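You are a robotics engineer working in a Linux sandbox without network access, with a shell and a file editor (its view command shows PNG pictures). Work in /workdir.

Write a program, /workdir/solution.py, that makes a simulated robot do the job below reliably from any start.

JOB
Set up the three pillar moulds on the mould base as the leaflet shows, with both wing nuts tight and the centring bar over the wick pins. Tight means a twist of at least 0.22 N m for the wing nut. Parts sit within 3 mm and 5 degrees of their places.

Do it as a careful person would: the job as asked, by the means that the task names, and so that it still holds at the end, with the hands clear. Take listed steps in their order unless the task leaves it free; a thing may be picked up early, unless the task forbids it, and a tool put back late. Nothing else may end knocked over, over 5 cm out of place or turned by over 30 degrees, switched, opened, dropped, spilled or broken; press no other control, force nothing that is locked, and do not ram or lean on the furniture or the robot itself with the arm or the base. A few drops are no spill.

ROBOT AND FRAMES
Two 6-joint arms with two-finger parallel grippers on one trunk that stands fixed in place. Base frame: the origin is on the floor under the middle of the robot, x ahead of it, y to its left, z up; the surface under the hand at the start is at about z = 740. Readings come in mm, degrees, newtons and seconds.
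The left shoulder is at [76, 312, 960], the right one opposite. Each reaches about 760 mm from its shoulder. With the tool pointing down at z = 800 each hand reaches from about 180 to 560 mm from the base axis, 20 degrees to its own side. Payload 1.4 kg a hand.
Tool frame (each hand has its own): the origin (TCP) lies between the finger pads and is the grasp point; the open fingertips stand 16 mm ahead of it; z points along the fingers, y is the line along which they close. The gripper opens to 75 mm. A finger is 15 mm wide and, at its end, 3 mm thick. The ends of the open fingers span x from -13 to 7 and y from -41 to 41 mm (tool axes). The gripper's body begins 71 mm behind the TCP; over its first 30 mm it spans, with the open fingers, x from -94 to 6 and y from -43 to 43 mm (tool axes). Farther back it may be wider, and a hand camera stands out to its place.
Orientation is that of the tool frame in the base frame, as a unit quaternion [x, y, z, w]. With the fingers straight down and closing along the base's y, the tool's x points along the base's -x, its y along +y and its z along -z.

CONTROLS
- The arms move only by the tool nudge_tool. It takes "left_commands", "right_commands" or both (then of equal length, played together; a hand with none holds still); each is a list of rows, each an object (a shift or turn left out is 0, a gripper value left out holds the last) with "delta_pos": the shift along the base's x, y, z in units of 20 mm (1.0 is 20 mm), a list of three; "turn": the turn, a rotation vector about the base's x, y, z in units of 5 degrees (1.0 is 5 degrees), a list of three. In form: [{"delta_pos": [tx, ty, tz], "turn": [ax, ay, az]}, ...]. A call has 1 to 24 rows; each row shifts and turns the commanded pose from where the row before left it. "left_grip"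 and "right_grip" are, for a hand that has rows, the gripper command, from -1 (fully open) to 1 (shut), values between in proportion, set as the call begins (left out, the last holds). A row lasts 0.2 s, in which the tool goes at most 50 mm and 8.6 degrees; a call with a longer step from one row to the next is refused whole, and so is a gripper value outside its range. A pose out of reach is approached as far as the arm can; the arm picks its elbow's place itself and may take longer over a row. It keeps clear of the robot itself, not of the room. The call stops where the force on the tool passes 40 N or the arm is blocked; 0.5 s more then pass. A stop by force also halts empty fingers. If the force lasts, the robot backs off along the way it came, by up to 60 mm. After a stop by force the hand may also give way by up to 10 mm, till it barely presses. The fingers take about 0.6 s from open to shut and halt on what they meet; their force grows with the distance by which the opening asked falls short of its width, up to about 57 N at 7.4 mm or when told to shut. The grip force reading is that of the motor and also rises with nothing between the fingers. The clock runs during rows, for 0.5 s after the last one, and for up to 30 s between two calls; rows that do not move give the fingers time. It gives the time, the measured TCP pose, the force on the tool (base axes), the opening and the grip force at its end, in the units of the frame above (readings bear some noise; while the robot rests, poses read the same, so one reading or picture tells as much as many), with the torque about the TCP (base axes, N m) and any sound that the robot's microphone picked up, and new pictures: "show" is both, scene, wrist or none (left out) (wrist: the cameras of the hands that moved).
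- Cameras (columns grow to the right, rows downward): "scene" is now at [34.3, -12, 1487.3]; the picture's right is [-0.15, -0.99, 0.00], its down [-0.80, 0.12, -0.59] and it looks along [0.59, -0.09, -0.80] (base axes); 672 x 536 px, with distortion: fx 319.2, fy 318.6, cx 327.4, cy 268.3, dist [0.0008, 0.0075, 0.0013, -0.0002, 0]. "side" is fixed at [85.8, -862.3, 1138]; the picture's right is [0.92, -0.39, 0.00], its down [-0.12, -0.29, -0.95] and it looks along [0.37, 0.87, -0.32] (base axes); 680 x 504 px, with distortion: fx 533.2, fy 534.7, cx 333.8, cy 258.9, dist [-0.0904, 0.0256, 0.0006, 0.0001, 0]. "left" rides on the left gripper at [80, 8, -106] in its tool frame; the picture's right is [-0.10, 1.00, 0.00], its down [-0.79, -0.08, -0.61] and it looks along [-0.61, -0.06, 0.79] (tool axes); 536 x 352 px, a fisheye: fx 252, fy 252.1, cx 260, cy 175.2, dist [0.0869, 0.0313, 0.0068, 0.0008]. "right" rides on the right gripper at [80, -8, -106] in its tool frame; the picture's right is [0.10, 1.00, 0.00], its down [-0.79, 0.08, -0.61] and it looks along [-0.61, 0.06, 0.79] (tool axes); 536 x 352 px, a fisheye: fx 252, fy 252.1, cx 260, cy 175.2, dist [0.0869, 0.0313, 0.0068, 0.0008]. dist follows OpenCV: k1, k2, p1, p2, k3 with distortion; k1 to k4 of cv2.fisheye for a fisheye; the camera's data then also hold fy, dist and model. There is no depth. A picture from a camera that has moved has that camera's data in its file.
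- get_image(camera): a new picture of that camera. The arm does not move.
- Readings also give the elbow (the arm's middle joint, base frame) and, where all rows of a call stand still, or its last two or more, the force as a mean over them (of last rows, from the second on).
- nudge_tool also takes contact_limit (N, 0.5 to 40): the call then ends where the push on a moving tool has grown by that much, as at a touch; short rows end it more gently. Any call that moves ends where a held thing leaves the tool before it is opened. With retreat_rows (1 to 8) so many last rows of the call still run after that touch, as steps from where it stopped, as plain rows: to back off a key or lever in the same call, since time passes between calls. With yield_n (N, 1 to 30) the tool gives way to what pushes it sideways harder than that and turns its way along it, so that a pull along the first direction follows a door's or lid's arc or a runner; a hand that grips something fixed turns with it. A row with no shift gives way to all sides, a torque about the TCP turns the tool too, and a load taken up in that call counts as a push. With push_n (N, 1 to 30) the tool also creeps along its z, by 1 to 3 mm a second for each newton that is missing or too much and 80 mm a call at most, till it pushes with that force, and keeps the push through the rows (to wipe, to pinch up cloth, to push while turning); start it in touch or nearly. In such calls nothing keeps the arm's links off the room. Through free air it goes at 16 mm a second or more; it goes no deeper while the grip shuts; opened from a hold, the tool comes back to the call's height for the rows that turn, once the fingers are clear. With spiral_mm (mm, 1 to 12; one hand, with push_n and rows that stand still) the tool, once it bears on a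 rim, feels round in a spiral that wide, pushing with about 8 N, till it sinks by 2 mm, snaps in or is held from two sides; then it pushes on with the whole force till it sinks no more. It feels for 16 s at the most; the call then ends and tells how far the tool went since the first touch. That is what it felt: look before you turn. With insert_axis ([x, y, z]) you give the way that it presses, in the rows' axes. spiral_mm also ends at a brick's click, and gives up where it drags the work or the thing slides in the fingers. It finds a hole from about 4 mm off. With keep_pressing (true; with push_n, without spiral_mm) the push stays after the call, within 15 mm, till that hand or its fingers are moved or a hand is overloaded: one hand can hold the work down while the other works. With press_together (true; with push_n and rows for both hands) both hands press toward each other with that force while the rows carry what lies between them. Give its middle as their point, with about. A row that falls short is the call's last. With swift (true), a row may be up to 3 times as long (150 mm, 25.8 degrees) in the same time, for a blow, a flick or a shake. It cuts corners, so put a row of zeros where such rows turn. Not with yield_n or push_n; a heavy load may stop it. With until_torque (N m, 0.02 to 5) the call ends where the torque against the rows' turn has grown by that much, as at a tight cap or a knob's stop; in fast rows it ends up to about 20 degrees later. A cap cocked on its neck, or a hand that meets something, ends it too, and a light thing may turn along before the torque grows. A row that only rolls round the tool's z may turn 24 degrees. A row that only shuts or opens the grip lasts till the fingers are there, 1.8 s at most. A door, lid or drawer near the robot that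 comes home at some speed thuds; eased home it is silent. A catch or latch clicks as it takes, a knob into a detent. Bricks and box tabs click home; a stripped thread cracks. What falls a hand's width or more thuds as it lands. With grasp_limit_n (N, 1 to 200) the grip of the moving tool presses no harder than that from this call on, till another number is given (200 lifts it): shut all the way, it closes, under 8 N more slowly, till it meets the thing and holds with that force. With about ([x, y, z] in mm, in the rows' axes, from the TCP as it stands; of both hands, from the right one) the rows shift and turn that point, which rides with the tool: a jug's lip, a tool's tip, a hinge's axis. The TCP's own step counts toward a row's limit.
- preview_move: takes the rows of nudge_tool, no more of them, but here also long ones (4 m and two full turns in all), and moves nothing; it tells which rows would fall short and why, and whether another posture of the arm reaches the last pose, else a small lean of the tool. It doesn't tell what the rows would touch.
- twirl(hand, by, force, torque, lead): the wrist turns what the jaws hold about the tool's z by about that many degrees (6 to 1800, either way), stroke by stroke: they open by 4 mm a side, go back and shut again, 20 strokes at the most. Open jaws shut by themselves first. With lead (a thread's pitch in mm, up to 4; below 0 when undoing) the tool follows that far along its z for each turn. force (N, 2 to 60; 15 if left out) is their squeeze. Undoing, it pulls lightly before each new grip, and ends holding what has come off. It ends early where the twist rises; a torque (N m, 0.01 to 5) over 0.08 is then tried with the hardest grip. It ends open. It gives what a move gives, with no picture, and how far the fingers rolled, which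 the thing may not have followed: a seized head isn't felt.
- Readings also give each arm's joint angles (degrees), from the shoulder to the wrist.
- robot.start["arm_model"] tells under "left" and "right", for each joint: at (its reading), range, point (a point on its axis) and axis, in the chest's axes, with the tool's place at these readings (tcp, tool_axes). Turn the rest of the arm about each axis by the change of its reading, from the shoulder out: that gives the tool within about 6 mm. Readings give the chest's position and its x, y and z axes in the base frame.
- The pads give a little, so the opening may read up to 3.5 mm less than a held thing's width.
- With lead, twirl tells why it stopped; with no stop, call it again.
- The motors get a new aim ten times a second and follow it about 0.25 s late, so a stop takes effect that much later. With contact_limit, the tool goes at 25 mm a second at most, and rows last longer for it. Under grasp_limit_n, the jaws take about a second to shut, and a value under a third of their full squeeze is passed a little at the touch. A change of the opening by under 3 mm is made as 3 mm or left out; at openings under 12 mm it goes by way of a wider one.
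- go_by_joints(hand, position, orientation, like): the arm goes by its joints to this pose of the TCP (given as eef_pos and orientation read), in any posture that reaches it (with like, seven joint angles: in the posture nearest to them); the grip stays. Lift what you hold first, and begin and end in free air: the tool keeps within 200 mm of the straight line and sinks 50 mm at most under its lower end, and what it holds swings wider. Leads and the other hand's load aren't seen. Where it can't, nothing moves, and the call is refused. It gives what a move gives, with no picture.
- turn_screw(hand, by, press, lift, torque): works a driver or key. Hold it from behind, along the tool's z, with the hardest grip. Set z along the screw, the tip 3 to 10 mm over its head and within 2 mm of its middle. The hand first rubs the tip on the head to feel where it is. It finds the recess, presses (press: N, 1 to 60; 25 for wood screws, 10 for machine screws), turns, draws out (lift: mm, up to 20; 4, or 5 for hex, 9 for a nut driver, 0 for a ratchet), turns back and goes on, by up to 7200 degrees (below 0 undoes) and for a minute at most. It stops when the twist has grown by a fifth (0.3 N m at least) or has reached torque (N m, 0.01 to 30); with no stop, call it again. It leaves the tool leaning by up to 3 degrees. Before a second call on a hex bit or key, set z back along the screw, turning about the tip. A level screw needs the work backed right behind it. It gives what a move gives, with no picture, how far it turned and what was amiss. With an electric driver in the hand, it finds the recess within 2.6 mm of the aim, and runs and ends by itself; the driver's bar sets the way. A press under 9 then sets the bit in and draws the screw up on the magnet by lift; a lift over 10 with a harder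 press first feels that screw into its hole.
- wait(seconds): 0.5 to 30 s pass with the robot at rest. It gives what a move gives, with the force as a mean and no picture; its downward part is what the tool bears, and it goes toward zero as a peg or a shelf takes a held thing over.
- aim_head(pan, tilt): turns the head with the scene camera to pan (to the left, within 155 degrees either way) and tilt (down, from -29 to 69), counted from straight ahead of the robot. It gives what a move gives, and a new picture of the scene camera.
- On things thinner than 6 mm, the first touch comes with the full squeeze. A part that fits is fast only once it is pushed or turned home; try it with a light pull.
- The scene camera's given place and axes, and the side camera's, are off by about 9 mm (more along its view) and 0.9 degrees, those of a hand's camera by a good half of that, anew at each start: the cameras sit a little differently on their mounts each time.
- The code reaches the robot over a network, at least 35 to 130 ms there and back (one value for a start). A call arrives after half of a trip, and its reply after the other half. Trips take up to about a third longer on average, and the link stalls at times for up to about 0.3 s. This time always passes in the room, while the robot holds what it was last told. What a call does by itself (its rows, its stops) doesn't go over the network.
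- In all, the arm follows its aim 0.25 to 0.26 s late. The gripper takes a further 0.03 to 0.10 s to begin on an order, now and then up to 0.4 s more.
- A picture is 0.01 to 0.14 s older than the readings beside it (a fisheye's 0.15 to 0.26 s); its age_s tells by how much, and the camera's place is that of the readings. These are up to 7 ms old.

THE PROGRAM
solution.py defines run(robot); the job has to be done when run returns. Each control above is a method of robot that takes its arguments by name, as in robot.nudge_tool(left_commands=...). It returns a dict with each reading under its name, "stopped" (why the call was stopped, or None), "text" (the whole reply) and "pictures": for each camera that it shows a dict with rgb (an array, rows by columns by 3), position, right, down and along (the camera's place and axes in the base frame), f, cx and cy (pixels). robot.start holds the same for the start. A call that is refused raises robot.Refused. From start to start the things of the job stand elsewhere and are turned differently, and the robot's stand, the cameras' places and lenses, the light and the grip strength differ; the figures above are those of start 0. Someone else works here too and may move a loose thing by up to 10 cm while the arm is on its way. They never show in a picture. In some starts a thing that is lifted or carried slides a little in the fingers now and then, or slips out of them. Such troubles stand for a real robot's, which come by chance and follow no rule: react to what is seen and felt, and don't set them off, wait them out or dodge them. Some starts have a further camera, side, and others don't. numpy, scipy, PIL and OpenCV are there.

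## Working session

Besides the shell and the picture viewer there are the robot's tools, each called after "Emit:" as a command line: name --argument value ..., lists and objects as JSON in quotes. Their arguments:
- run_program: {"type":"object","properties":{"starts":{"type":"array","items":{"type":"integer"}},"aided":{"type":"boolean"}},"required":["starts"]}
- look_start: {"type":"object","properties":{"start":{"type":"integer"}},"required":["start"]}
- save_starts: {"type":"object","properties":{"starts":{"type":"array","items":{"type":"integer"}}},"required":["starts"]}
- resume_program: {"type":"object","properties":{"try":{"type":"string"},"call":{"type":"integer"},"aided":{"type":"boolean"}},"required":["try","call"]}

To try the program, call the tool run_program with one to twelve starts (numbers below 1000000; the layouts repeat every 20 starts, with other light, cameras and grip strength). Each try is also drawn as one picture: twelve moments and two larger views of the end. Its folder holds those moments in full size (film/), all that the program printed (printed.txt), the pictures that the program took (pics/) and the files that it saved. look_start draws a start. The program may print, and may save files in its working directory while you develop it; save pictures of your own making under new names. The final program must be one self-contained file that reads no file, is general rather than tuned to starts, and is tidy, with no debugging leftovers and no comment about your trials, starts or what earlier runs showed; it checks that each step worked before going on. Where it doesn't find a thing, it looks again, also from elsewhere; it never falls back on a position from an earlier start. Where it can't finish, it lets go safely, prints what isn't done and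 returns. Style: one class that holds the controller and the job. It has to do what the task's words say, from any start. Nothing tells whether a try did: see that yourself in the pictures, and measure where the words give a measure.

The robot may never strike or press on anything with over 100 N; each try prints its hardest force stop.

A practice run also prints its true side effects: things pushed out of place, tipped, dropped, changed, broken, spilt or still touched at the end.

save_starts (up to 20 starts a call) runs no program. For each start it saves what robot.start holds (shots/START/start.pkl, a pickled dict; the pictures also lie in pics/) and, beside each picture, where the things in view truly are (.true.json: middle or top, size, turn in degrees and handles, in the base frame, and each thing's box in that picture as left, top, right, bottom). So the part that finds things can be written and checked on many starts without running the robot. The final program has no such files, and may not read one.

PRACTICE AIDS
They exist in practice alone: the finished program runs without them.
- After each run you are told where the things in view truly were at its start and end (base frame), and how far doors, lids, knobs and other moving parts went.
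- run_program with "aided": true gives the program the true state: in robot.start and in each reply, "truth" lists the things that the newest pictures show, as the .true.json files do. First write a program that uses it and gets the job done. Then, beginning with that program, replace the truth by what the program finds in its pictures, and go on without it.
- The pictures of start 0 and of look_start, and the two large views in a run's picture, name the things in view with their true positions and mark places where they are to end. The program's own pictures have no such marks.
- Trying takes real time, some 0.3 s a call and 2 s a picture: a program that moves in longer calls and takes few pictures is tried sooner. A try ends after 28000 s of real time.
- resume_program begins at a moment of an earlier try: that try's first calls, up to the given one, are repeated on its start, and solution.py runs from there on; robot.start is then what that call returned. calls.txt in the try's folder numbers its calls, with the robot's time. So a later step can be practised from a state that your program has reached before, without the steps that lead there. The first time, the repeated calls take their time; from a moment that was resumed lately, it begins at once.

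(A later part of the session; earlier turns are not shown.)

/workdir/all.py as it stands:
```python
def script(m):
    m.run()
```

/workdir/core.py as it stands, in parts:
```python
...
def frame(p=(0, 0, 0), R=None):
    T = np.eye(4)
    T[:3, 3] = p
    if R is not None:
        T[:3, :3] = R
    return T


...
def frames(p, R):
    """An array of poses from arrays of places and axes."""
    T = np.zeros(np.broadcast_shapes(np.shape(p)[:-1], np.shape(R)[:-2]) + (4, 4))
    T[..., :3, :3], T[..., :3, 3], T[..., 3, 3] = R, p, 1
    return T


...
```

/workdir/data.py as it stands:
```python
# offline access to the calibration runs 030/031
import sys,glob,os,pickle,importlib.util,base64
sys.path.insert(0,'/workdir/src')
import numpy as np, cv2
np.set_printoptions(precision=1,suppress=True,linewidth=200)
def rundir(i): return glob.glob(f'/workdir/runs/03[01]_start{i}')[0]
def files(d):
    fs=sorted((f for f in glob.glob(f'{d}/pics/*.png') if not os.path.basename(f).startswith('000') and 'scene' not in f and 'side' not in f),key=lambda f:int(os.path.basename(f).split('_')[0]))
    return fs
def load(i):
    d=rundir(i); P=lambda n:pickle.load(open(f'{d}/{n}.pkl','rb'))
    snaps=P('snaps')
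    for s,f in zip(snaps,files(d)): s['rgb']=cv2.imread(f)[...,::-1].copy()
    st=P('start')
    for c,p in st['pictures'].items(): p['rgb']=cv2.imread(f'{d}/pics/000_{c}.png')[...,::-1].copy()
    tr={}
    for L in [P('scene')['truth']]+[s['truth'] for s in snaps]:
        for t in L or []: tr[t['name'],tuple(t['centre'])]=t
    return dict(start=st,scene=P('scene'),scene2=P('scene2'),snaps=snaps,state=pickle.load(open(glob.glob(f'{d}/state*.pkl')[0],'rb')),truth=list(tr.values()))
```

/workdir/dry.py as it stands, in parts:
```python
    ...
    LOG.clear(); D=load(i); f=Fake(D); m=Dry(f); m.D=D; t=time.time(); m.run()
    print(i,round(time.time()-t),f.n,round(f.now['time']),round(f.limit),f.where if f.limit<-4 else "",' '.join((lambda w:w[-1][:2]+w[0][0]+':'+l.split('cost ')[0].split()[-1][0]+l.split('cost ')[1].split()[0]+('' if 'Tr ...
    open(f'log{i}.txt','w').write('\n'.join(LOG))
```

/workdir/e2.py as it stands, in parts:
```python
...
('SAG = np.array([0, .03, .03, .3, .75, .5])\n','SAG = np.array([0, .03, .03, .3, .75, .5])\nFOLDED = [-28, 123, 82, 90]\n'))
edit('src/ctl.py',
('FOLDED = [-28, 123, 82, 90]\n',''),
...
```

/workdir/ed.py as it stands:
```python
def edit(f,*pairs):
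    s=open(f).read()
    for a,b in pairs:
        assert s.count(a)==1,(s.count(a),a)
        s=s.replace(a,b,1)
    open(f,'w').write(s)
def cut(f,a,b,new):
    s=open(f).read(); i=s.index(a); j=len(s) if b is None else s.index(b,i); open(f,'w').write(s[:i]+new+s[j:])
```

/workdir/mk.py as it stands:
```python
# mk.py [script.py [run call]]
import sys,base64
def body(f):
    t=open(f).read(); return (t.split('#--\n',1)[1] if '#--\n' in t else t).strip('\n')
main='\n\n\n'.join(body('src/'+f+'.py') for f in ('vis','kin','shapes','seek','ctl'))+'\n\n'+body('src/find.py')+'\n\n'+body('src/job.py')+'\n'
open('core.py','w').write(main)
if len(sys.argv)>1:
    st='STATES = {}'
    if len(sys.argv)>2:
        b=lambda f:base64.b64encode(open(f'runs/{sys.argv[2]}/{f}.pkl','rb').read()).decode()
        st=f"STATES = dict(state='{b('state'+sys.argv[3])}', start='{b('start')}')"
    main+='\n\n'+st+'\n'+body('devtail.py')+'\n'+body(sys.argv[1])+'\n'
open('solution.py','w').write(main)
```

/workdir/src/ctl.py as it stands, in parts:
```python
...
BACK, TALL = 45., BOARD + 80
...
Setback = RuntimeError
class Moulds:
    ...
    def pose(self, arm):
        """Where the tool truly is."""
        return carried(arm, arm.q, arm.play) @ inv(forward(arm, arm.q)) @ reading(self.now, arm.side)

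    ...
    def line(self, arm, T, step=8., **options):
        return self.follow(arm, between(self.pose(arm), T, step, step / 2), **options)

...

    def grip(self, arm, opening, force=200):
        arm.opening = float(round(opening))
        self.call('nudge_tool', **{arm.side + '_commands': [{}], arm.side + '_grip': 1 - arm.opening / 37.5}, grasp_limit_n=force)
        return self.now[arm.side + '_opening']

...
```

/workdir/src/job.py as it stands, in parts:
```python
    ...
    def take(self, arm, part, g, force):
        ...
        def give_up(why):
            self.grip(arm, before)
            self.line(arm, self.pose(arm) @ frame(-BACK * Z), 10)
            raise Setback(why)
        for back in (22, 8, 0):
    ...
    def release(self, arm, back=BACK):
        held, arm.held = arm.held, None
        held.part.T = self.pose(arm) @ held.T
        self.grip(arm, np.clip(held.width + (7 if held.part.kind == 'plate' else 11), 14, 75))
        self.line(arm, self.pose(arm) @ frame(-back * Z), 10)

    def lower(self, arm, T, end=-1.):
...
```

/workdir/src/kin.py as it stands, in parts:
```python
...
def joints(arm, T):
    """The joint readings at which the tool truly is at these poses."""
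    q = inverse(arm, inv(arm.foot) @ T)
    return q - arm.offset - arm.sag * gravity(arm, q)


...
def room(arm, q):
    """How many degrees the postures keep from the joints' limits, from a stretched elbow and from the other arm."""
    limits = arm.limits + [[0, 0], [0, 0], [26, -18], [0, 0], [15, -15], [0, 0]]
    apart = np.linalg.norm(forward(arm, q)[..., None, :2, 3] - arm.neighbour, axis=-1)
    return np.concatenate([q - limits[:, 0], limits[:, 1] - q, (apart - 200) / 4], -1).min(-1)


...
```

```bash
cd /workdir; sed -i 's/s.limit=min(s.limit,room(s.a\[h\],q))/s.limit,s.where=min((s.limit,getattr(s,"where",())),(room(s.a[h],q),(s.n,h,q.round().tolist())))/; s/round(f.limit),/round(f.limit),f.where if f.limit<-4 else "",/' dry.py; (python dry.py 5 6 3 > d0.txt & python dry.py 17 18 19 > d1.txt; wait; cat d0.txt d1.txt | cut -c1-100)
```

```text
The moulds are set up.
5 25 508 796 -10 (453, 'right', [31.0, 68.0, 18.0, 93.0, 104.0, 79.0]) sel:l2.4 sem:l2.1 ses:l2.9 pi
The moulds are set up.
6 27 553 886 -14 (523, 'right', [15.0, 66.0, 14.0, 95.0, 60.0, -78.0]) sel:l3.2 sem:l3.9 ses:l5.0 pi
The moulds are set up.
3 25 562 940 -4  sel:r5.1 sem:r2.9 ses:r3.3 pil:l11.1 pim:l14.9 pis:r12.2 tul:l6.8 tum:l15.1* tum:r2
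The moulds are set up.
17 27 532 852 -14 (484, 'left', [21.0, 76.0, 14.0, 68.0, 45.0, -60.0]) sel:l3.5 sem:l5.6 ses:l3.0 pi
The moulds are set up.
18 29 532 862 -14 (474, 'right', [27.0, 70.0, 14.0, 94.0, 104.0, 77.0]) sel:l2.6 sem:l3.5 ses:l3.6 p
The moulds are set up.
19 34 589 960 -7 (545, 'left', [17.0, 67.0, 21.0, 85.0, 63.0, -72.0]) sel:l3.0 sem:l2.6 ses:l2.8 pil
```

```bash
cd /workdir; cat > e3.py <<'E'
from ed import *
edit('src/job.py',
('''            self.line(arm, self.pose(arm) @ frame(-BACK * Z), 10)
            raise Setback(why)''','''            self.back_off(arm)
            raise Setback(why)'''),
('''        self.line(arm, self.pose(arm) @ frame(-back * Z), 10)
''','''        self.back_off(arm, back)
'''))
edit('src/ctl.py',('''    def grip(self, arm''','''    def back_off(self, arm, back=BACK):
        """Draw the hand back along its fingers, less far where the arm would come to its limits."""
        way = self.pose(arm) @ frames(np.outer(np.linspace(-back, -20, 6), Z), np.eye(3))
        self.line(arm, way[np.minimum(room(arm, joints(arm, way)), 0).argmax()], 10)

    def grip(self, arm'''))
E
python e3.py; python mk.py all.py; (python dry.py 5 6 3 > d0.txt & python dry.py 17 18 19 > d1.txt; wait; cat d0.txt d1.txt | cut -c1-100)
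```

```text
The moulds are set up.
5 25 508 796 -5 (453, 'right', [31.0, 65.0, 23.0, 89.0, 104.0, 79.0]) sel:l2.4 sem:l2.1 ses:l2.9 pil
The moulds are set up.
6 27 553 886 -14 (523, 'right', [15.0, 66.0, 14.0, 95.0, 60.0, -78.0]) sel:l3.2 sem:l3.9 ses:l5.0 pi
The moulds are set up.
3 26 562 940 -1  sel:r5.1 sem:r2.9 ses:r3.3 pil:l11.1 pim:l14.9 pis:r12.2 tul:l6.8 tum:l15.1* tum:r2
The moulds are set up.
17 26 532 852 -14 (484, 'left', [21.0, 76.0, 14.0, 68.0, 45.0, -60.0]) sel:l3.5 sem:l5.6 ses:l3.0 pi
The moulds are set up.
18 27 532 862 -10 (474, 'right', [26.0, 68.0, 18.0, 92.0, 104.0, 77.0]) sel:l2.6 sem:l3.5 ses:l3.6 p
The moulds are set up.
19 36 589 959 -4  sel:l3.0 sem:l2.6 ses:l2.8 pil:l6.8 pim:l6.2 pis:l6.0 tul:l2.8 tum:l10.3* tum:l2.2
```

```bash
cd /workdir && wc -l src/*.py && cat mk.py && cat all.py && cat devtail.py
```

```text
  388 src/ctl.py
  195 src/find.py
  475 src/job.py
  153 src/kin.py
   49 src/seek.py
  157 src/shapes.py
  339 src/vis.py
 1756 total
# mk.py [script.py [run call]]
import sys,base64
def body(f):
    t=open(f).read(); return (t.split('#--\n',1)[1] if '#--\n' in t else t).strip('\n')
main='\n\n\n'.join(body('src/'+f+'.py') for f in ('vis','kin','shapes','seek','ctl'))+'\n\n'+body('src/find.py')+'\n\n'+body('src/job.py')+'\n'
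open('core.py','w').write(main)
if len(sys.argv)>1:
    st='STATES = {}'
    if len(sys.argv)>2:
        b=lambda f:base64.b64encode(open(f'runs/{sys.argv[2]}/{f}.pkl','rb').read()).decode()
        st=f"STATES = dict(state='{b('state'+sys.argv[3])}', start='{b('start')}')"
    main+='\n\n'+st+'\n'+body('devtail.py')+'\n'+body(sys.argv[1])+'\n'
open('solution.py','w').write(main)
def script(m):
    m.run()
import pickle, base64, time as _time, traceback
np.set_printoptions(precision=1, suppress=True, linewidth=200)
LOG, FITS, PICS, BEAR, CALLS, SNAPS = [], [], [], [], [], []
_fit = fit
def fit(views, shape, T, doubt, others=(), reaches=(5, 3, 2, 2), prior=None, **k):
    k['reaches'] = reaches
    if prior is not None: k['prior'] = prior
    f = _fit(views, shape, T, doubt, others, **k)
    m = Dev.me
    name = next((t.name for t in m.things if t.shape is shape), 'tip')
    FITS.append(dict(name=name, views=[(getattr(v,'n',-1), getattr(v,'side',''), v.T) for v in views], free=[np.packbits(v.free) for v in views] if len(views)<3 else None, T0=k.get('prior', T), T1=T, T=f.T, score=f.score, seen=f.seen, doubt=doubt, k=k,
                     others=[(next((t.name for t in m.things if t.shape is s), '?'), at) for s, at in others]))
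    if np.ravel(doubt)[0] != 20: LOG.append(f"   fit#{len(FITS)-1} {name} pic{[getattr(v,'n',-1) for v in views]} score {f.score:.2f} seen {f.seen:.0f} d {gap(f.T, k.get('prior', T))}")
    return f
class Spy:
    def __init__(s, robot): s.r, s.start, s.Refused, s.n, s.last = robot, robot.start, robot.Refused, 0, None
    def __getattr__(s, name):
        def f(**k):
            r = getattr(s.r, name)(**k); s.n += 1; s.last = r
            if name != 'get_image': CALLS.append((s.n, name, k, {a: b for a, b in r.items() if a not in ('pictures', 'truth')}))
            side = k.get('hand') or k.get('camera') or ('left' if 'left_commands' in k else 'right')
            if name != 'get_image' and side in ('left', 'right'):
                LOG.append(f"{s.n} {r['time']} {name[:5]} {side[0]} n{len(k.get(side+'_commands',[]))} { {a:b for a,b in k.items() if 'commands' not in a} or ''} {np.array(r[side+'_eef_pos'])} F{np.array(r[side+'_force'])} o{r[side+'_opening']} {r['stopped'] or ''}"
                           + ''.join(' | ' + l for l in r['text'].split('\n') if not l.startswith(('time','left_','right_','chest','head pan','left joints','right joints'))))
            return r
        return f
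def truth_pose(t, h):
    R = turn(Z * t['yaw'])
    if t['tilt'] > 45 and 'tube' in t['name']: R = R @ turn((X if t['tilt'] > 80 else -Y) * t['tilt'])
    return frame(t['centre'], R) @ frame(-Z * h / 2)
def tilt_of(T): return int(np.degrees(np.arccos(np.clip(T[2, 2], -1, 1))).round())
class Dev(Moulds):
    def __init__(self, robot):
        Dev.me = self; self.truth = []; super().__init__(Spy(robot))
    def note(self, *a): LOG.append('>> ' + ' '.join(str(x) for x in a))
    def tr(self, p, L=None):
        c = middle_of(p, p.T) if p.T is not None else np.zeros(3); L = [t for t in L or self.truth or [] if t['name'].replace('mould ', '') in p.name]
        return L and (lambda t: (t['centre'], t['yaw'], t['tilt']))(min(L, key=lambda t: np.linalg.norm(t['centre'] - c)))
    def est(self, p): return None if p.T is None else (middle_of(p, p.T).round().tolist(), int(angle(Z, X, p.T[:3, 0])), tilt_of(p.T))
    def snap(self, arm):
        v = super().snap(arm); v.n, v.side = self.robot.n, arm.side; PICS.append(v.n); SNAPS.append(dict(n=v.n, side=arm.side, T=v.T, q=arm.q, play=arm.play, read=reading(self.now, arm.side), opening=self.now[arm.side + '_opening'], truth=self.robot.last.get('truth')))
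        self.truth = self.robot.last.get('truth'); return v
    def look(self, arm, at, *a):
        was = [t.T for t in self.landmarks]; v = super().look(arm, at, *a)
        for t, T in zip(self.landmarks, was):
            if t.T is not T: self.note('MOVED', t.name, gap(t.T, T), [(x['centre'], x['yaw']) for x in self.truth or [] if x['name'].endswith(t.name)])
        return v
    def survey(self, afresh):
        n = len(SNAPS); self.note('SURVEY', afresh, [p.name for p in self.parts if p.T is None]); super().survey(afresh)
        L = [t for s in SNAPS[n:] for t in s['truth'] or []]
        for p in self.parts:
            if not p.seated: self.note('  found', p.name, self.est(p), self.tr(p, L))
    def inspect(self, p):
        try: super().inspect(p)
        finally: self.note('INSPECT', p.name, self.est(p), self.tr(p))
    def check_hold(self, arm, v):
        super().check_hold(arm, v); self.note('HOLD', gap(arm.held.T, arm.held.first), self.est(arm.held.part), self.tr(arm.held.part))
    def plan(self, part):
        m = super().plan(part); self.note('PLAN', part.name, m.arm.side, 'cost %.1f' % m.cost, 'final', m.final, 'grasp', next((i for i, g in enumerate(part.grasps) if g is m.grasp), f'rough{m.grasp.width}/{m.grasp.pad[2]:.0f}'), m.start[:3, 3], m.end[:3, 3], 'tilts', 180 - tilt_of(m.start @ m.grasp.T), 180 - tilt_of(m.end @ m.grasp.T), tilt_of(m.end)); return m
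    def miss(self, label, arm, T): self.note(label, gap(self.pose(arm) @ arm.held.T, T), self.now[arm.side + '_force'])
    def hover(self, arm, T, h): super().hover(arm, T, h); self.miss('hover', arm, T)
    def lower(self, arm, T, *a): super().lower(arm, T, *a); self.miss('lower', arm, T)
    def press(self, arm, T, *a): super().press(arm, T, *a); self.miss('press', arm, T)
    def push_home(self, arm, T):
        r = super().push_home(arm, T); self.miss(f'PUSH {r}', arm, T); self.note('  is', self.tr(arm.held.part)); return r
    def thread(self, arm, T):
        r = super().thread(arm, T); self.miss(f'THREAD {r}', arm, T); return r
    def seat(self, arm, T):
        p = arm.held.part
        try: super().seat(arm, T)
        finally: self.note('SEAT', p.name, p.seated, self.est(p), self.tr(p))
    def stroke(self, arm, nut):
        r = super().stroke(arm, nut); self.note('STROKE', r, self.est(nut), self.tr(nut)); return r
    def tips(self, views):
        r = super().tips(views); b = next((t for t in self.truth or [] if t['name'] == 'mould base'), None); L = [t for t in self.truth or [] if t['name'] == 'wick pin']
        true = b and sorted((put(inv(frame(b['centre'], turn(Z * b['yaw']))), t['centre'])[:2].round(1).tolist(), t['tilt']) for t in L)[::-1]
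        self.note('TIPS', *put(inv(self.base.T), r) - [[x, 0, 131] for x in (60, 0, -60)], 'true mid', true); return r
    def line(self, arm, T, step=8., **k):
        r = super().line(arm, T, step, **k)
        if arm.held and arm.held.part is self.bar and step == 3: self.note('  bar', gap(self.pose(arm) @ arm.held.T, T @ arm.held.T), self.now[arm.side + '_force'], self.rel(self.bar))
        return r
    def slip_on(self, arm, T):
        r = super().slip_on(arm, T); self.miss(f'SLIP {r}', arm, T); self.note('  is', self.rel(self.bar)); return r
    def rel(self, p):
        b = next((t for t in self.robot.last.get('truth') or self.truth or [] if t['name'] == 'mould base'), None); t = self.tr(p, self.robot.last.get('truth'))
        return b and t and (put(inv(frame([*b['centre'][:2], 740], turn(Z * b['yaw']))), t[0]), t[1] - b['yaw'], t[2])
    def seat_bar(self, arm, T):
        try: super().seat_bar(arm, T)
        finally: self.note('SEAT bar', self.bar.seated, self.bar.T is not None and gap(inv(self.base.T) @ self.bar.T, self.bar.home), self.rel(self.bar))
    def persist(self, part, step, done):
        if done(): return
        def wrapped(p):
            try: step(p)
            except Setback as e: self.note('SETBACK', p.name, e, 'call', self.robot.n); raise
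        super().persist(part, wrapped, done); self.mark(part.name)
    def state(self):
        return pickle.dumps(dict(n=self.robot.n, errors=self.errors, changed=self.changed, slots=self.slots, things=[{k: v for k, v in vars(t).items() if k in ('T', 'seated', 'tight')} for t in self.things],
                                 arms=[{k: v for k, v in vars(a).items() if k not in ('marks', 'sights', 'held', 'view')} for a in self.arms]))
    def restore(self, s):
        self.robot.n, self.errors, self.changed = s['n'], s['errors'], s['changed']
        self.slots = s.get('slots', self.slots)
        for t, d in zip(self.things, s['things']): vars(t).update(d)
        for a, d in zip(self.arms, s['arms']): vars(a).update(d)
    def mark(self, label):
        self.call('wait', seconds=.5); LOG.append(f'== MARK {label} call {self.robot.n} t {self.now["time"]}'); open(f'state{self.robot.n}.pkl', 'wb').write(self.state()); open('log.txt', 'w').write('\n'.join(LOG) + '\n')
    def get_ready(self):
        if not STATES: super().get_ready(); self.mark('calibrated')
def run(robot):
    t0 = _time.time()
    if STATES:
        robot.start = {**pickle.loads(base64.b64decode(STATES['start'])), **{k: v for k, v in robot.start.items() if k != 'pictures'}}
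        for p in robot.start['pictures'].values(): p['rgb'] = np.full((352, 536, 3), 100, np.uint8)
    open('start.pkl', 'wb').write(pickle.dumps({**robot.start, 'truth': None, 'pictures': {c: {k: v for k, v in p.items() if k != 'rgb'} for c, p in robot.start['pictures'].items()}}))
    m = Dev(robot)
    if STATES: m.restore(pickle.loads(base64.b64decode(STATES['state'])))
    try:
        script(m)
    except Exception:
        print(traceback.format_exc()[-500:])
    open('log.txt', 'w').write('\n'.join(LOG) + '\n'); pickle.dump(FITS, open('fits.pkl', 'wb')); pickle.dump(CALLS, open('calls.pkl', 'wb')); pickle.dump(SNAPS, open('snaps.pkl', 'wb')); pickle.dump(PICS, open('picnums.pkl', 'wb'))
    print('calls', m.robot.n, 'real', round(_time.time() - t0), 'cpu', round(_time.process_time()))
```

```bash
cd /workdir && cat src/job.py
```

```text
from ctl import *
#--
    def check_hold(self, arm, v):
        """See how the held part sits in the fingers."""
        held = arm.held
        lever = np.eye(6)
        lever[:3, 3:] = np.radians(np.cross(np.eye(3), held.first[:3, 3] - held.grasp.pad)).T
        doubt = lever @ np.diag(held.part.give) ** 2 @ lever.T
        tool = v.T @ inv(arm.mount)
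        held.part.T = tool @ held.T
        others = [(shape, inv(tool) @ T) for shape, T in self.around(held.part, held.part.T)]
        own = Bag(**{**vars(v), 'T': arm.mount})
        found = max((fit([own], held.part.shape, frame(x * X) @ held.T, doubt, others, (6, 4, 3, 2, 2), held.first) for x in (0, -3, 3)),
                    key=lambda f: f.score)
        if found.score > .4:
            held.T = found.T
        held.part.T = tool @ held.T

    # Planning

    def awkwardness(self, arm, part, poses, aims, opening, rise, touch):
        """The cost of working on a part with the tool at each pose; infinite where it is out of reach or meets something."""
        cost = np.full(len(poses), np.inf)
        at = np.flatnonzero((poses[:, 2, 2] < -.05) & (abs(poses[:, 2, 1]) < .6))
        ways = np.array([poses[at], poses[at] @ frame(-BACK * Z), frame(rise * Z) @ poses[at]])
        q = joints(arm, ways)
        spare = room(arm, q).min(0)
        fine = spare > 1
        if fine.any():
            free = np.minimum(*(self.clearance(arm, way, min(75, opening), part, touch) for way in ways[:2, fine]))
            sight = np.linspace((ways[0, fine] @ arm.mount)[:, :3, 3], aims[at[fine]], 30, axis=1)[:, :-3]
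            cost[at[fine]] = np.where(free > 0, 12 / spare[fine] + 6 / (abs(free) + .5) + (q[0, fine, 5] / 150) ** 2
                                      + np.interp(q[:, fine, 2].min(0), [28, 36, 48], [12, 5, 0])
                                      + np.interp(self.least_gap(sight, 0, part), [0, 12], [4, 0]), np.inf)
        return cost

    def choices(self, part, places, rise, gape=None, grasps=None):
        """For each arm, place and grasp, how awkward the best tool pose is, and how the part is turned for it."""
        places = np.array(places)[:, None] @ part.same
        aims = places[..., :3, 3].reshape(-1, 3) + 12 * Z
        cost = np.array([[self.awkwardness(arm, part, (places @ g.T).reshape(-1, 4, 4), aims, g.width + (gape or g.gape), rise, g.touch)
                          .reshape(places.shape[:2]) + g.cost / 2 for g in grasps or part.grasps] for arm in self.arms]).swapaxes(1, 2)
        return cost.min(3), places[np.arange(len(places))[:, None], cost.argmin(3)]

    def improvise(self, part, n=2500):
        """Rough grasps, drawn at random, for shifting a part that the proper ones do not reach."""
        found, draw = [], self.chance
        for ends, across, width in part.pinches:
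            S = part.T @ part.same[draw.integers(len(part.same), size=n)]
            skew, along, depth = draw.normal(0, .12, (n, 3)), draw.uniform(-1, 1, n), draw.uniform(5, 14.5, n)
            line = S[:, :3, :3] @ across
            y = unit(line + skew)
            z = unit(cross(y, cross(draw.normal(0, .8, (n, 3)) * [1, 1, 0] - Z, y)))
            R, pads = np.stack([cross(y, z), y, z], 2), np.outer(depth, Z) - 2 * X
            points = np.insert(np.mean(ends, 0) + np.outer(along, np.ptp(ends, axis=0) / 2), 3, 1, axis=1)
            poses = frames((S @ points[..., None])[:, :3, 0] - (R @ pads[..., None])[..., 0], R)
            own = 30 * np.linalg.norm(skew, axis=1) + 4 * abs(along) + depth / 2
            for arm in self.arms:
                cost = own + np.maximum(*(self.awkwardness(arm, part, poses, poses[:, :3, 3], width + gape, 30, part.flat) for gape in (0, 13)))
                for i in np.argsort(cost)[:min(8, np.isfinite(cost).sum())]:
                    twist = frame(pads[i], turn(np.degrees(np.cross(line[i] @ R[i], Y)))) @ frame(-pads[i])
                    found.append((cost[i], Bag(T=inv(part.T) @ poses[i], pad=pads[i], width=width, gape=13, touch=part.flat,
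                                               rough=True, twist=twist, cost=2 * own[i])))
        return [g for _, g in sorted(found, key=lambda pair: pair[0])[:10]]

    def rested(self, part, R, yaws, count):
        """Poses of the part, turned by R and then about the vertical, on free and level spots between it and the base."""
        ends = np.array([board.T[:3, 3] for board in self.boards])
        x, y = spread(ends[:, 0].mean() + np.arange(-100, 131, 23), np.arange(ends[1, 1] - 85, ends[0, 1] + 86, 23))
        P = np.c_[x, y, self.level_under(np.c_[x, y, x])]
        P = P[(P[:, 2] <= BOARD) & (self.least_gap((P + 45 * Z)[:, None], 0, part) > 35)]
        P = P[np.argsort(np.linalg.norm(P - part.T[:3, 3], axis=1) + np.linalg.norm(P - self.base.T[:3, 3], axis=1))]
        turns = ROUND[::24 // yaws] @ resting(part, R)
        half = np.ptp(put(turns[0], corners(part)), axis=0) / 2 + 8
        outline = np.column_stack(spread(*(np.linspace(-h, h, 2 + int(h / 8)) for h in half[:2]), [15])) @ ROUND[::24 // yaws, :3, :3].swapaxes(1, 2)
        chosen, poses = [], np.zeros((0, 4, 4))
        for p in P:
            if len(chosen) < count and all(np.linalg.norm(p - c) > 55 for c in chosen):
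                level = (self.level_under((outline + p).reshape(-1, 3)) == p[2]).reshape(yaws, -1).all(1)
                fine = level & (self.least_gap(outline + p, 0, part) > 14)
                chosen, poses = chosen + [p] * int(fine.any()), np.r_[poses, frame(p) @ turns[fine]]
        return poses

    def sweeps(self, arm, nut, T):
        """How far each grasp can turn a nut at T in one stroke, for starts ten degrees apart."""
        way = screwed(T[:3, 3], np.arange(0, 360, 10))[:, None] @ T @ np.array([g.T for g in nut.grasps])
        q = joints(arm, way)
        fine = (room(arm, q) > 2) & (room(arm, joints(arm, way @ frame(-25 * Z))) > 0) & [not g.touch for g in nut.grasps]
        if fine.any():
            fine[fine] = self.clearance(arm, way[fine], 50, nut) > .5
        fine &= np.roll(fine, -1, 0) & (abs(np.roll(q[..., 5], -1, 0) - q[..., 5]) < 60)
        return np.array([np.cumprod(np.roll(fine, -k, 0), 0).sum(0) for k in range(36)]) * 10

    def goals(self, part):
        """The options for bringing a part home; a nut must leave the wrist room to turn it."""
        home = self.base.T @ part.home
        if part.kind != 'nut':
            return self.choices(part, [home], part.rise, 7)
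        sweeps = np.array([self.sweeps(arm, part, home) for arm in self.arms])
        places = home @ frames(np.zeros(3), spin(Z, -np.arange(0, 360, 10)))
        cost = np.array([[self.awkwardness(arm, part, places @ g.T, places[:, :3, 3] + 12 * Z, 50, part.rise + 4, False) + 20 * (g.width < 30)
                          for g in part.grasps] for arm in self.arms]).swapaxes(1, 2)
        cost = np.where(sweeps > 70, cost + 4 - np.minimum(sweeps, 200) / 40, np.inf)
        return cost, np.broadcast_to(places[:, None], sweeps.shape + (4, 4))

    def plan(self, part):
        """The next move of a part: straight to its goal if that is easy, else to a spot from which it is."""
        def move(grasps, start, end, final):
            cost = start[0] + end[0] + self.chance.uniform(0, 2 * int(part.failures), start[0].shape)
            i, j, k = np.unravel_index(cost.argmin(), cost.shape)
            return Bag(cost=cost.min(), arm=self.arms[i], grasp=grasps[k], start=start[1][i, 0, k], end=end[1][i, j, k], final=final)
        start = self.choices(part, [part.T], 30)
        lying = part.T[2, 2] < .8 if part.kind == 'nut' else abs(part.T[2, 2]) < .8
        final = not (lying and part.kind == 'nut')
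        if final:
            goal = self.goals(part)
        else:
            goals = np.concatenate([self.rested(part, turn(X * lean), 12, 8) for lean in (24, 31, 37)])
            cost, poses = self.choices(part, goals, 30)
            goal = cost + np.interp(goals[:, 2, 2], [.8, .91], [6, 0])[:, None], poses
        moves = [move(part.grasps, start, goal, final)]
        stops = np.zeros((0, 4, 4))
        if moves[0].cost > (9 if final else 22) or part.failures > 2:
            if final and part.kind != 'pin':
                stops = self.rested(part, np.eye(3), 24 if len(part.same) < 24 else 1, 16)
            if lying:
                stops = np.r_[stops, self.rested(part, turn(X * part.leans[-1]), 12, 8)]
        if len(stops):
            cost, poses = self.choices(part, stops, 30)
            onward = (cost + goal[0].min(1, keepdims=True)).min((0, 2))[:, None] + 1
            moves.append(move(part.grasps, start, (cost + onward, poses), False))
            rough = self.improvise(part) if min(m.cost for m in moves) > 35 or part.failures > 2 else []
            if rough:
                start = self.choices(part, [part.T], 30, grasps=rough)
                for places, later in (stops, onward - 15), (self.rested(part, part.T[:3, :3], 12, 6), 40):
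                    if len(places):
                        cost, poses = self.choices(part, places, 30, grasps=rough)
                        moves.append(move(rough, start, (cost + later, poses), False))
        best = min(moves, key=lambda m: m.cost)
        if best.cost == np.inf:
            raise Setback('no grasp is in reach')
        return best

    # Handling

    def take(self, arm, part, g, force):
        """Move in on a part from behind the grasp and shut the fingers on it."""
        before = arm.opening

        def give_up(why):
            self.grip(arm, before)
            self.back_off(arm)
            raise Setback(why)
        for back in (22, 8, 0):
            goal = part.T @ g.T @ frame(-back * Z)
            self.line(arm, goal)
            if (inv(self.pose(arm)) @ goal)[2, 3] > 4.5 and self.now[arm.side + '_force'] @ goal[:3, 2] < -8:
                give_up('something is in the way')
        self.settle(arm, part.T @ g.T, .8, 2, g.pad)
        if g.touch:
            self.line(arm, frame(-2 * Z) @ part.T @ g.T, touch=True)
        width = self.grip(arm, 0, force)
        if not max(g.width * (.3 if g.rough else 1) - 5, 1) < width < g.width + (8 if g.rough else 3):
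            give_up('the fingers did not close on it')
        first = moved(frame(), gap(inv(self.pose(arm)) @ part.T @ g.T, frame()) * [1, 0, 1, 0, 1, 0]) @ g.twist @ inv(g.T)
        arm.held = Bag(part=part, T=first, first=first, grasp=g, width=width, origin=part.T)

    def pick(self, move, part):
        arm, g = self.make_way(move.arm), move.grasp
        part.T = move.start
        self.grip(arm, min(75, g.width + g.gape))
        self.travel(arm, part.T @ g.T @ frame(-BACK * Z))
        found = self.refit(part, [self.look(arm, part.T[:3, 3])], 14, [4, 4, .7, .5, .5, 2])
        if found.score < .35:
            raise Setback('it is not where it was')
        part.T = found.T
        self.take(arm, part, g, part.force)
        self.line(arm, frame(30 * Z) @ self.pose(arm), 6)

    def release(self, arm, back=BACK):
        held, arm.held = arm.held, None
        held.part.T = self.pose(arm) @ held.T
        self.grip(arm, np.clip(held.width + (7 if held.part.kind == 'plate' else 11), 14, 75))
        self.back_off(arm, back)

    def lower(self, arm, T, end=-1.):
        """Lower the held part toward a pose till it is there or bears on something."""
        stalls = 0
        while self.height(arm, T) > end and stalls < 2:
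            before = self.height(arm, T)
            self.line(arm, frame(Z * min(before - 3.5, before * .4)) @ T @ inv(arm.held.T), 3, touch=True)
            stalls = stalls + 1 if before - self.height(arm, T) < 1 else 0

    def press(self, arm, T, force, shake):
        """Push the held part down toward a pose with a growing force."""
        held, drift = arm.held, np.zeros(6)
        miss = gap(self.pose(arm) @ held.T, T)
        for push in [*np.arange(4, force, 3), force, force]:
            before, goal = miss[2], frame(Z * miss[2]) @ T @ inv(held.T)
            drift += .5 * (joints(arm, goal) - joints(arm, self.pose(arm))) * (push > 4)
            stopped = self.bear(arm, goal, held.T[:3, 3], -push * Z, shake, drift)
            miss = gap(self.pose(arm) @ held.T, T)
            if stopped or miss[2] < -6 or np.linalg.norm(miss[:2]) > 6 or (miss[2] < 1.5 and before - miss[2] < 1.2):
                break
        self.relax(arm)

    def set_down(self, arm, T):
        """Put the held part down; one that leans is only skimmed onto its edge, from which it tips upright."""
        self.travel(arm, frame(25 * Z) @ T @ inv(arm.held.T))
        self.check_hold(arm, self.look(arm, T[:3, 3]))
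        if .7 < T[2, 2] < .93:
            self.hover(arm, frame(14 * T[:3, 2] * [1, 1, 0]) @ T, 6)
            self.line(arm, T @ inv(arm.held.T), 3, touch=True)
        else:
            self.lower(arm, T, -4)
            self.relax(arm)
        self.release(arm)

    def plain_spot(self, arm, T):
        """A pose near T in which the camera sees the held part's foot against the bare table."""
        poses = frames(T[:3, 3] + [s * r + Z * h for h in (10, 50) for r in (50, 80, 110) for s in ring(1, 0, n=12)], T[:3, :3])
        poses = poses[(room(arm, joints(arm, poses)) > 2) & (self.clearance(arm, poses) > 15)]
        if not len(poses):
            return T
        feet, eyes = (poses @ arm.held.T)[:, :3, 3], (poses @ arm.mount)[:, :3, 3]
        behind = np.linspace(feet, feet + (feet - eyes) * ((TABLE - feet[:, 2]) / (feet - eyes)[:, 2])[:, None], 8, axis=1)
        free = np.min([distance(t, behind).min(1) for t in self.things if t.T is not None and t is not arm.held.part], 0)
        return poses[np.argmax(np.minimum(free, 35) - np.linalg.norm(poses[:, :3, 3] - T[:3, 3], axis=1) / 20)]

    def hover(self, arm, T, height):
        """Bring the held part exactly over a pose."""
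        self.settle(arm, frame(height * Z) @ T @ inv(arm.held.T), .6, 4, arm.held.T[:3, 3])

    def height(self, arm, T):
        """How far the held part is over a pose."""
        return (self.pose(arm) @ arm.held.T - T)[2, 3]

    def anchor(self, arm, thing, views, reach, doubt):
        """Let a thing whose place is known show where the hand is; gives the fit."""
        found = self.refit(thing, views, reach, doubt)
        if found.score > .45:
            shift = frame(thing.T[:3, 3] - found.T[:3, 3])
            arm.foot = shift @ arm.foot
            for v in views:
                v.T = shift @ v.T
        return found

    def take_aim(self, arm, T):
        """See where the held part and its place are from the hand."""
        part = arm.held.part
        v = self.look(arm, T[:3, 3])
        if part.kind in ('pin', 'tube'):
            seal = min(self.seals, key=lambda s: np.linalg.norm(s.T[:3, 3] - T[:3, 3]))
            self.anchor(arm, seal, [v], 4, [1.5, 1.5, .2, .2, .2, .2])
        if part.kind != 'pin':
            self.check_hold(arm, v)

    def thread(self, arm, T):
        """Turn the held nut onto its stud, and try it with a light pull."""
        held = arm.held
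        self.lower(arm, T, -4)
        down = frame(self.height(arm, T) * Z) @ T @ inv(held.T)
        self.bear(arm, down, held.T[:3, 3], -3 * Z)
        way = screwed(T[:3, 3], np.arange(5, 61, 5)) @ down
        self.follow(arm, way, touch=True)
        before = self.height(arm, T)
        self.bear(arm, way[-1], held.T[:3, 3], 5 * Z)
        caught = self.height(arm, T) < min(before + 3.5, 3.5)
        self.relax(arm)
        return caught

    def push_home(self, arm, T):
        """Lower the held part into its place and press it home."""
        part = arm.held.part
        self.lower(arm, T)
        self.press(arm, T, part.push, part.shake)
        self.look(arm, T[:3, 3])
        return self.height(arm, T) < part.mouth / 3 + 2.5

    def seat(self, arm, T):
        """Bring the held part home, feeling about for its place if it does not go in at once."""
        held, part = arm.held, arm.held.part
        above = frame((part.rise + 8) * Z) @ T
        if part.kind == 'pin':
            self.travel(arm, self.plain_spot(arm, above @ inv(held.T)), 15)
            self.check_hold(arm, self.snap(arm))
        self.travel(arm, above @ inv(held.T), 15)
        self.hover(arm, T, part.rise + 4)
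        self.take_aim(arm, T)
        for aside in np.r_[np.zeros((2, 3)), ring(1.5, 0, n=5), ring(2.8, 0, n=5)]:
            self.hover(arm, T, part.mouth + 4)
            self.take_aim(arm, T)
            self.hover(arm, frame(aside) @ T, part.mouth + 2.5)
            if (self.thread if part.kind == 'nut' else self.push_home)(arm, frame(aside) @ T):
                break
        else:
            self.hover(arm, T, part.rise + 8)
            raise Setback('it does not go into its place')
        self.release(arm)
        part.T = frame(T[:3, 3], part.T[:3, :3]) if part.kind == 'nut' else T
        found = self.refit(part, [self.look(arm, T[:3, 3])], 6, [2, 2, 1, 2, 2, 2])
        miss = abs(gap(found.T, part.T))
        part.seated = found.score > .3 and miss[:3].max() < 5 and miss[3:5].max() < 6
        if not part.seated:
            part.T = found.T
            raise Setback('it does not sit in its place')

    def install(self, part):
        """Take a part one move nearer to its place."""
        self.locate(part)
        self.inspect(part)
        move = self.plan(part)
        self.pick(move, part)
        part.failures += .4 * (not move.final)
        (self.set_down if not move.final else self.seat_bar if part is self.bar else self.seat)(move.arm, move.end)

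    def stroke(self, arm, nut):
        """Turn a nut on as far as the wrist goes; gives whether it is tight."""
        sweeps = self.sweeps(arm, nut, nut.T)[::18]
        j, k = np.unravel_index((np.minimum(sweeps, 200) / [1 + g.cost / 15 for g in nut.grasps]).argmax(), sweeps.shape)
        g, nut.T = nut.grasps[k], nut.T @ nut.same[j]
        if not sweeps[j, k]:
            raise Setback('no grasp is in reach')
        if arm.opening < g.width + 9:
            self.grip(arm, g.width + 11)
        self.travel(arm, nut.T @ g.T @ frame(-25 * Z), 8)
        found = self.anchor(arm, nut, [self.look(arm, nut.T[:3, 3])], 6, [2, 2, .5, .3, .3, 8])
        if found.score > .45:
            nut.T = frame(nut.T[:3, 3], spin(Z, angle(Z, X, found.T[:3, 0])))
        self.take(arm, nut, g, 200)

        def turned(degrees):
            return screwed((self.pose(arm) @ arm.held.T)[:3, 3], degrees) @ self.pose(arm)

        def twist():
            return self.now[arm.side + '_ft_torque'][2]
        start, tight = self.pose(arm), False
        if self.follow(arm, turned(np.arange(5, min(sweeps[j, k], 221), 5)), until_torque=.25):
            for _ in range(5):
                self.follow(arm, turned([2, 4]), touch=True)
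                tight = twist() > TIGHT
                if tight:
                    break
            self.relax(arm)
        after = screwed(nut.T[:3, 3], (10 - angle(Z, start[:3, 1], self.pose(arm)[:3, 1])) % 360 - 10) @ nut.T
        self.release(arm, 25)
        nut.T = after
        return tight

    def tighten(self, nut):
        arm = self.make_way(max(self.arms, key=lambda a: self.sweeps(a, nut, nut.T).max()))
        for _ in range(40):
            if self.stroke(arm, nut):
                nut.tight = True
                return
        raise Setback('it does not get tight')

    def tips(self, views):
        """Where the views show the tips of the pins, which lean in their holes."""
        found = []
        for pin in self.pins:
            top = frame(put(pin.T, 126 * Z))
            others = self.around(pin, top)
            T = slide(views, PIN_TIP, top, 18, others, level=True)
            found.append(fit(views, PIN_TIP, T, [3, 3, 2, 2, 2, 1], others, (3, 2, 2), slack=.3).T[:3, 3])
        return np.array(found)

    def slip_on(self, arm, T):
        """Slip the held bar over the pins at a slant, one by one, each following it to the next one's tip."""
        held, views = arm.held, []
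        for side in (-1, 1):
            self.travel(arm, T @ frame([0, 55 * side, 42]) @ inv(held.T), 10)
            views.append(self.snap(arm) if views else self.look(arm, T[:3, 3]))
            self.check_hold(arm, views[-1])
        self.anchor(arm, self.plate, views, 6, [3, 3, 3, .3, .3, .3])
        tips = put(inv(T), self.tips(views))
        tips = tips[np.argsort(-tips[:, 0])]
        tips[:, 2] = tips[:, 2].mean()
        stages = [(pin, depth, 5) for pin in range(3) for depth in (-2.2, -2, 3)] + [(2, 8, 2.5), (2, 13, 0)]
        for pin, depth, slant in [(0, -12, 5), *stages]:
            goal = T @ frame(tips[pin] - depth * Z, turn(slant * Y)) @ frame(-HOLES[pin])
            self.line(arm, goal @ inv(held.T), 3, touch=True)
            if depth > 0 and (put(self.pose(arm) @ held.T, HOLES) - put(goal, HOLES))[:, 2].max() > 2.8:
                return False
        self.lay_bar(arm, T)
        self.check_hold(arm, self.snap(arm))
        return abs(put(inv(T) @ self.bar.T, HOLES)[:, 2]).max() < 6

    def lay_bar(self, arm, T):
        self.hover(arm, T, 3)
        self.lower(arm, T)
        self.relax(arm)

    def seat_bar(self, arm, T):
        """Put the held bar over the pins, and shift it till it lies in the middle."""
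        bar, g = self.bar, arm.held.grasp
        for _ in range(5):
            if self.slip_on(arm, T):
                break
            self.relax(arm)
            self.line(arm, frame(32 * Z) @ self.pose(arm), 4)
        else:
            raise Setback('it does not go over the pins')
        for tolerance in 1.6, 1.8, 2, 2.2, 2.4:
            self.release(arm)
            views = self.two_views(T[:3, 3], bar)
            for v in views:
                self.anchor(arm, self.plate, [v], 4, [2, 2, 2, .3, .3, .3])
            bar.T = T
            found, flat = (self.refit(bar, views, 12, [4, 4, loose, loose, loose, 3], .3) for loose in (3, .2))
            if flat.score < max(.4, found.score - .1):
                bar.T = found.T
                break
            bar.T = flat.T
            bar.seated = np.linalg.norm(put(inv(T) @ bar.T, HOLES) - HOLES, axis=1).max() < tolerance
            if bar.seated:
                return
            self.grip(self.make_way(arm), g.width + g.gape)
            self.travel(arm, bar.T @ g.T @ frame(-BACK * Z))
            self.anchor(arm, bar, [self.look(arm, T[:3, 3])], 6, [2, 2, 2, .3, .3, 1])
            self.take(arm, bar, g, bar.force)
            self.lay_bar(arm, T)
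        raise Setback('it does not sit in its place')

    def empty_hands(self):
        for arm in self.arms:
            if arm.held:
                self.set_down(arm, arm.held.origin)

    def persist(self, part, step, done):
        """Repeat a step till it has worked, putting back what is in hand after each setback."""
        for _ in range(16):
            if done():
                return
            try:
                self.empty_hands()
                step(part)
            except Setback as trouble:
                part.failures += 1
                print(f'{part.name}: {trouble}')
        if not done():
            raise LookupError(f'the {part.name} could not be set up')

    def get_ready(self):
        self.fold(self.left)
        for arm in self.arms:
            self.park(arm)
        self.find_bench()
        self.calibrate()

    def assemble(self):
        for part in self.parts:
            self.persist(part, self.install, lambda: part.seated)
            if part is self.nuts[-1]:
                for nut in self.nuts:
                    self.persist(nut, self.tighten, lambda: nut.tight)

    def withdraw(self):
        self.empty_hands()
        for arm in self.arms:
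            self.park(arm)

    def run(self):
        for steps in (self.get_ready, self.assemble), (self.withdraw,):
            try:
                for step in steps:
                    step()
            except (Setback, LookupError, self.robot.Refused) as trouble:
                print('Cannot go on:', trouble)
        undone = [f'{p.name} not in place' for p in self.parts if not p.seated] + ['wing nut not tight' for n in self.nuts if not n.tight]
        print('Not done: ' + ', '.join(undone) if undone else 'The moulds are set up.')


def run(robot):
    Moulds(robot).run()
```

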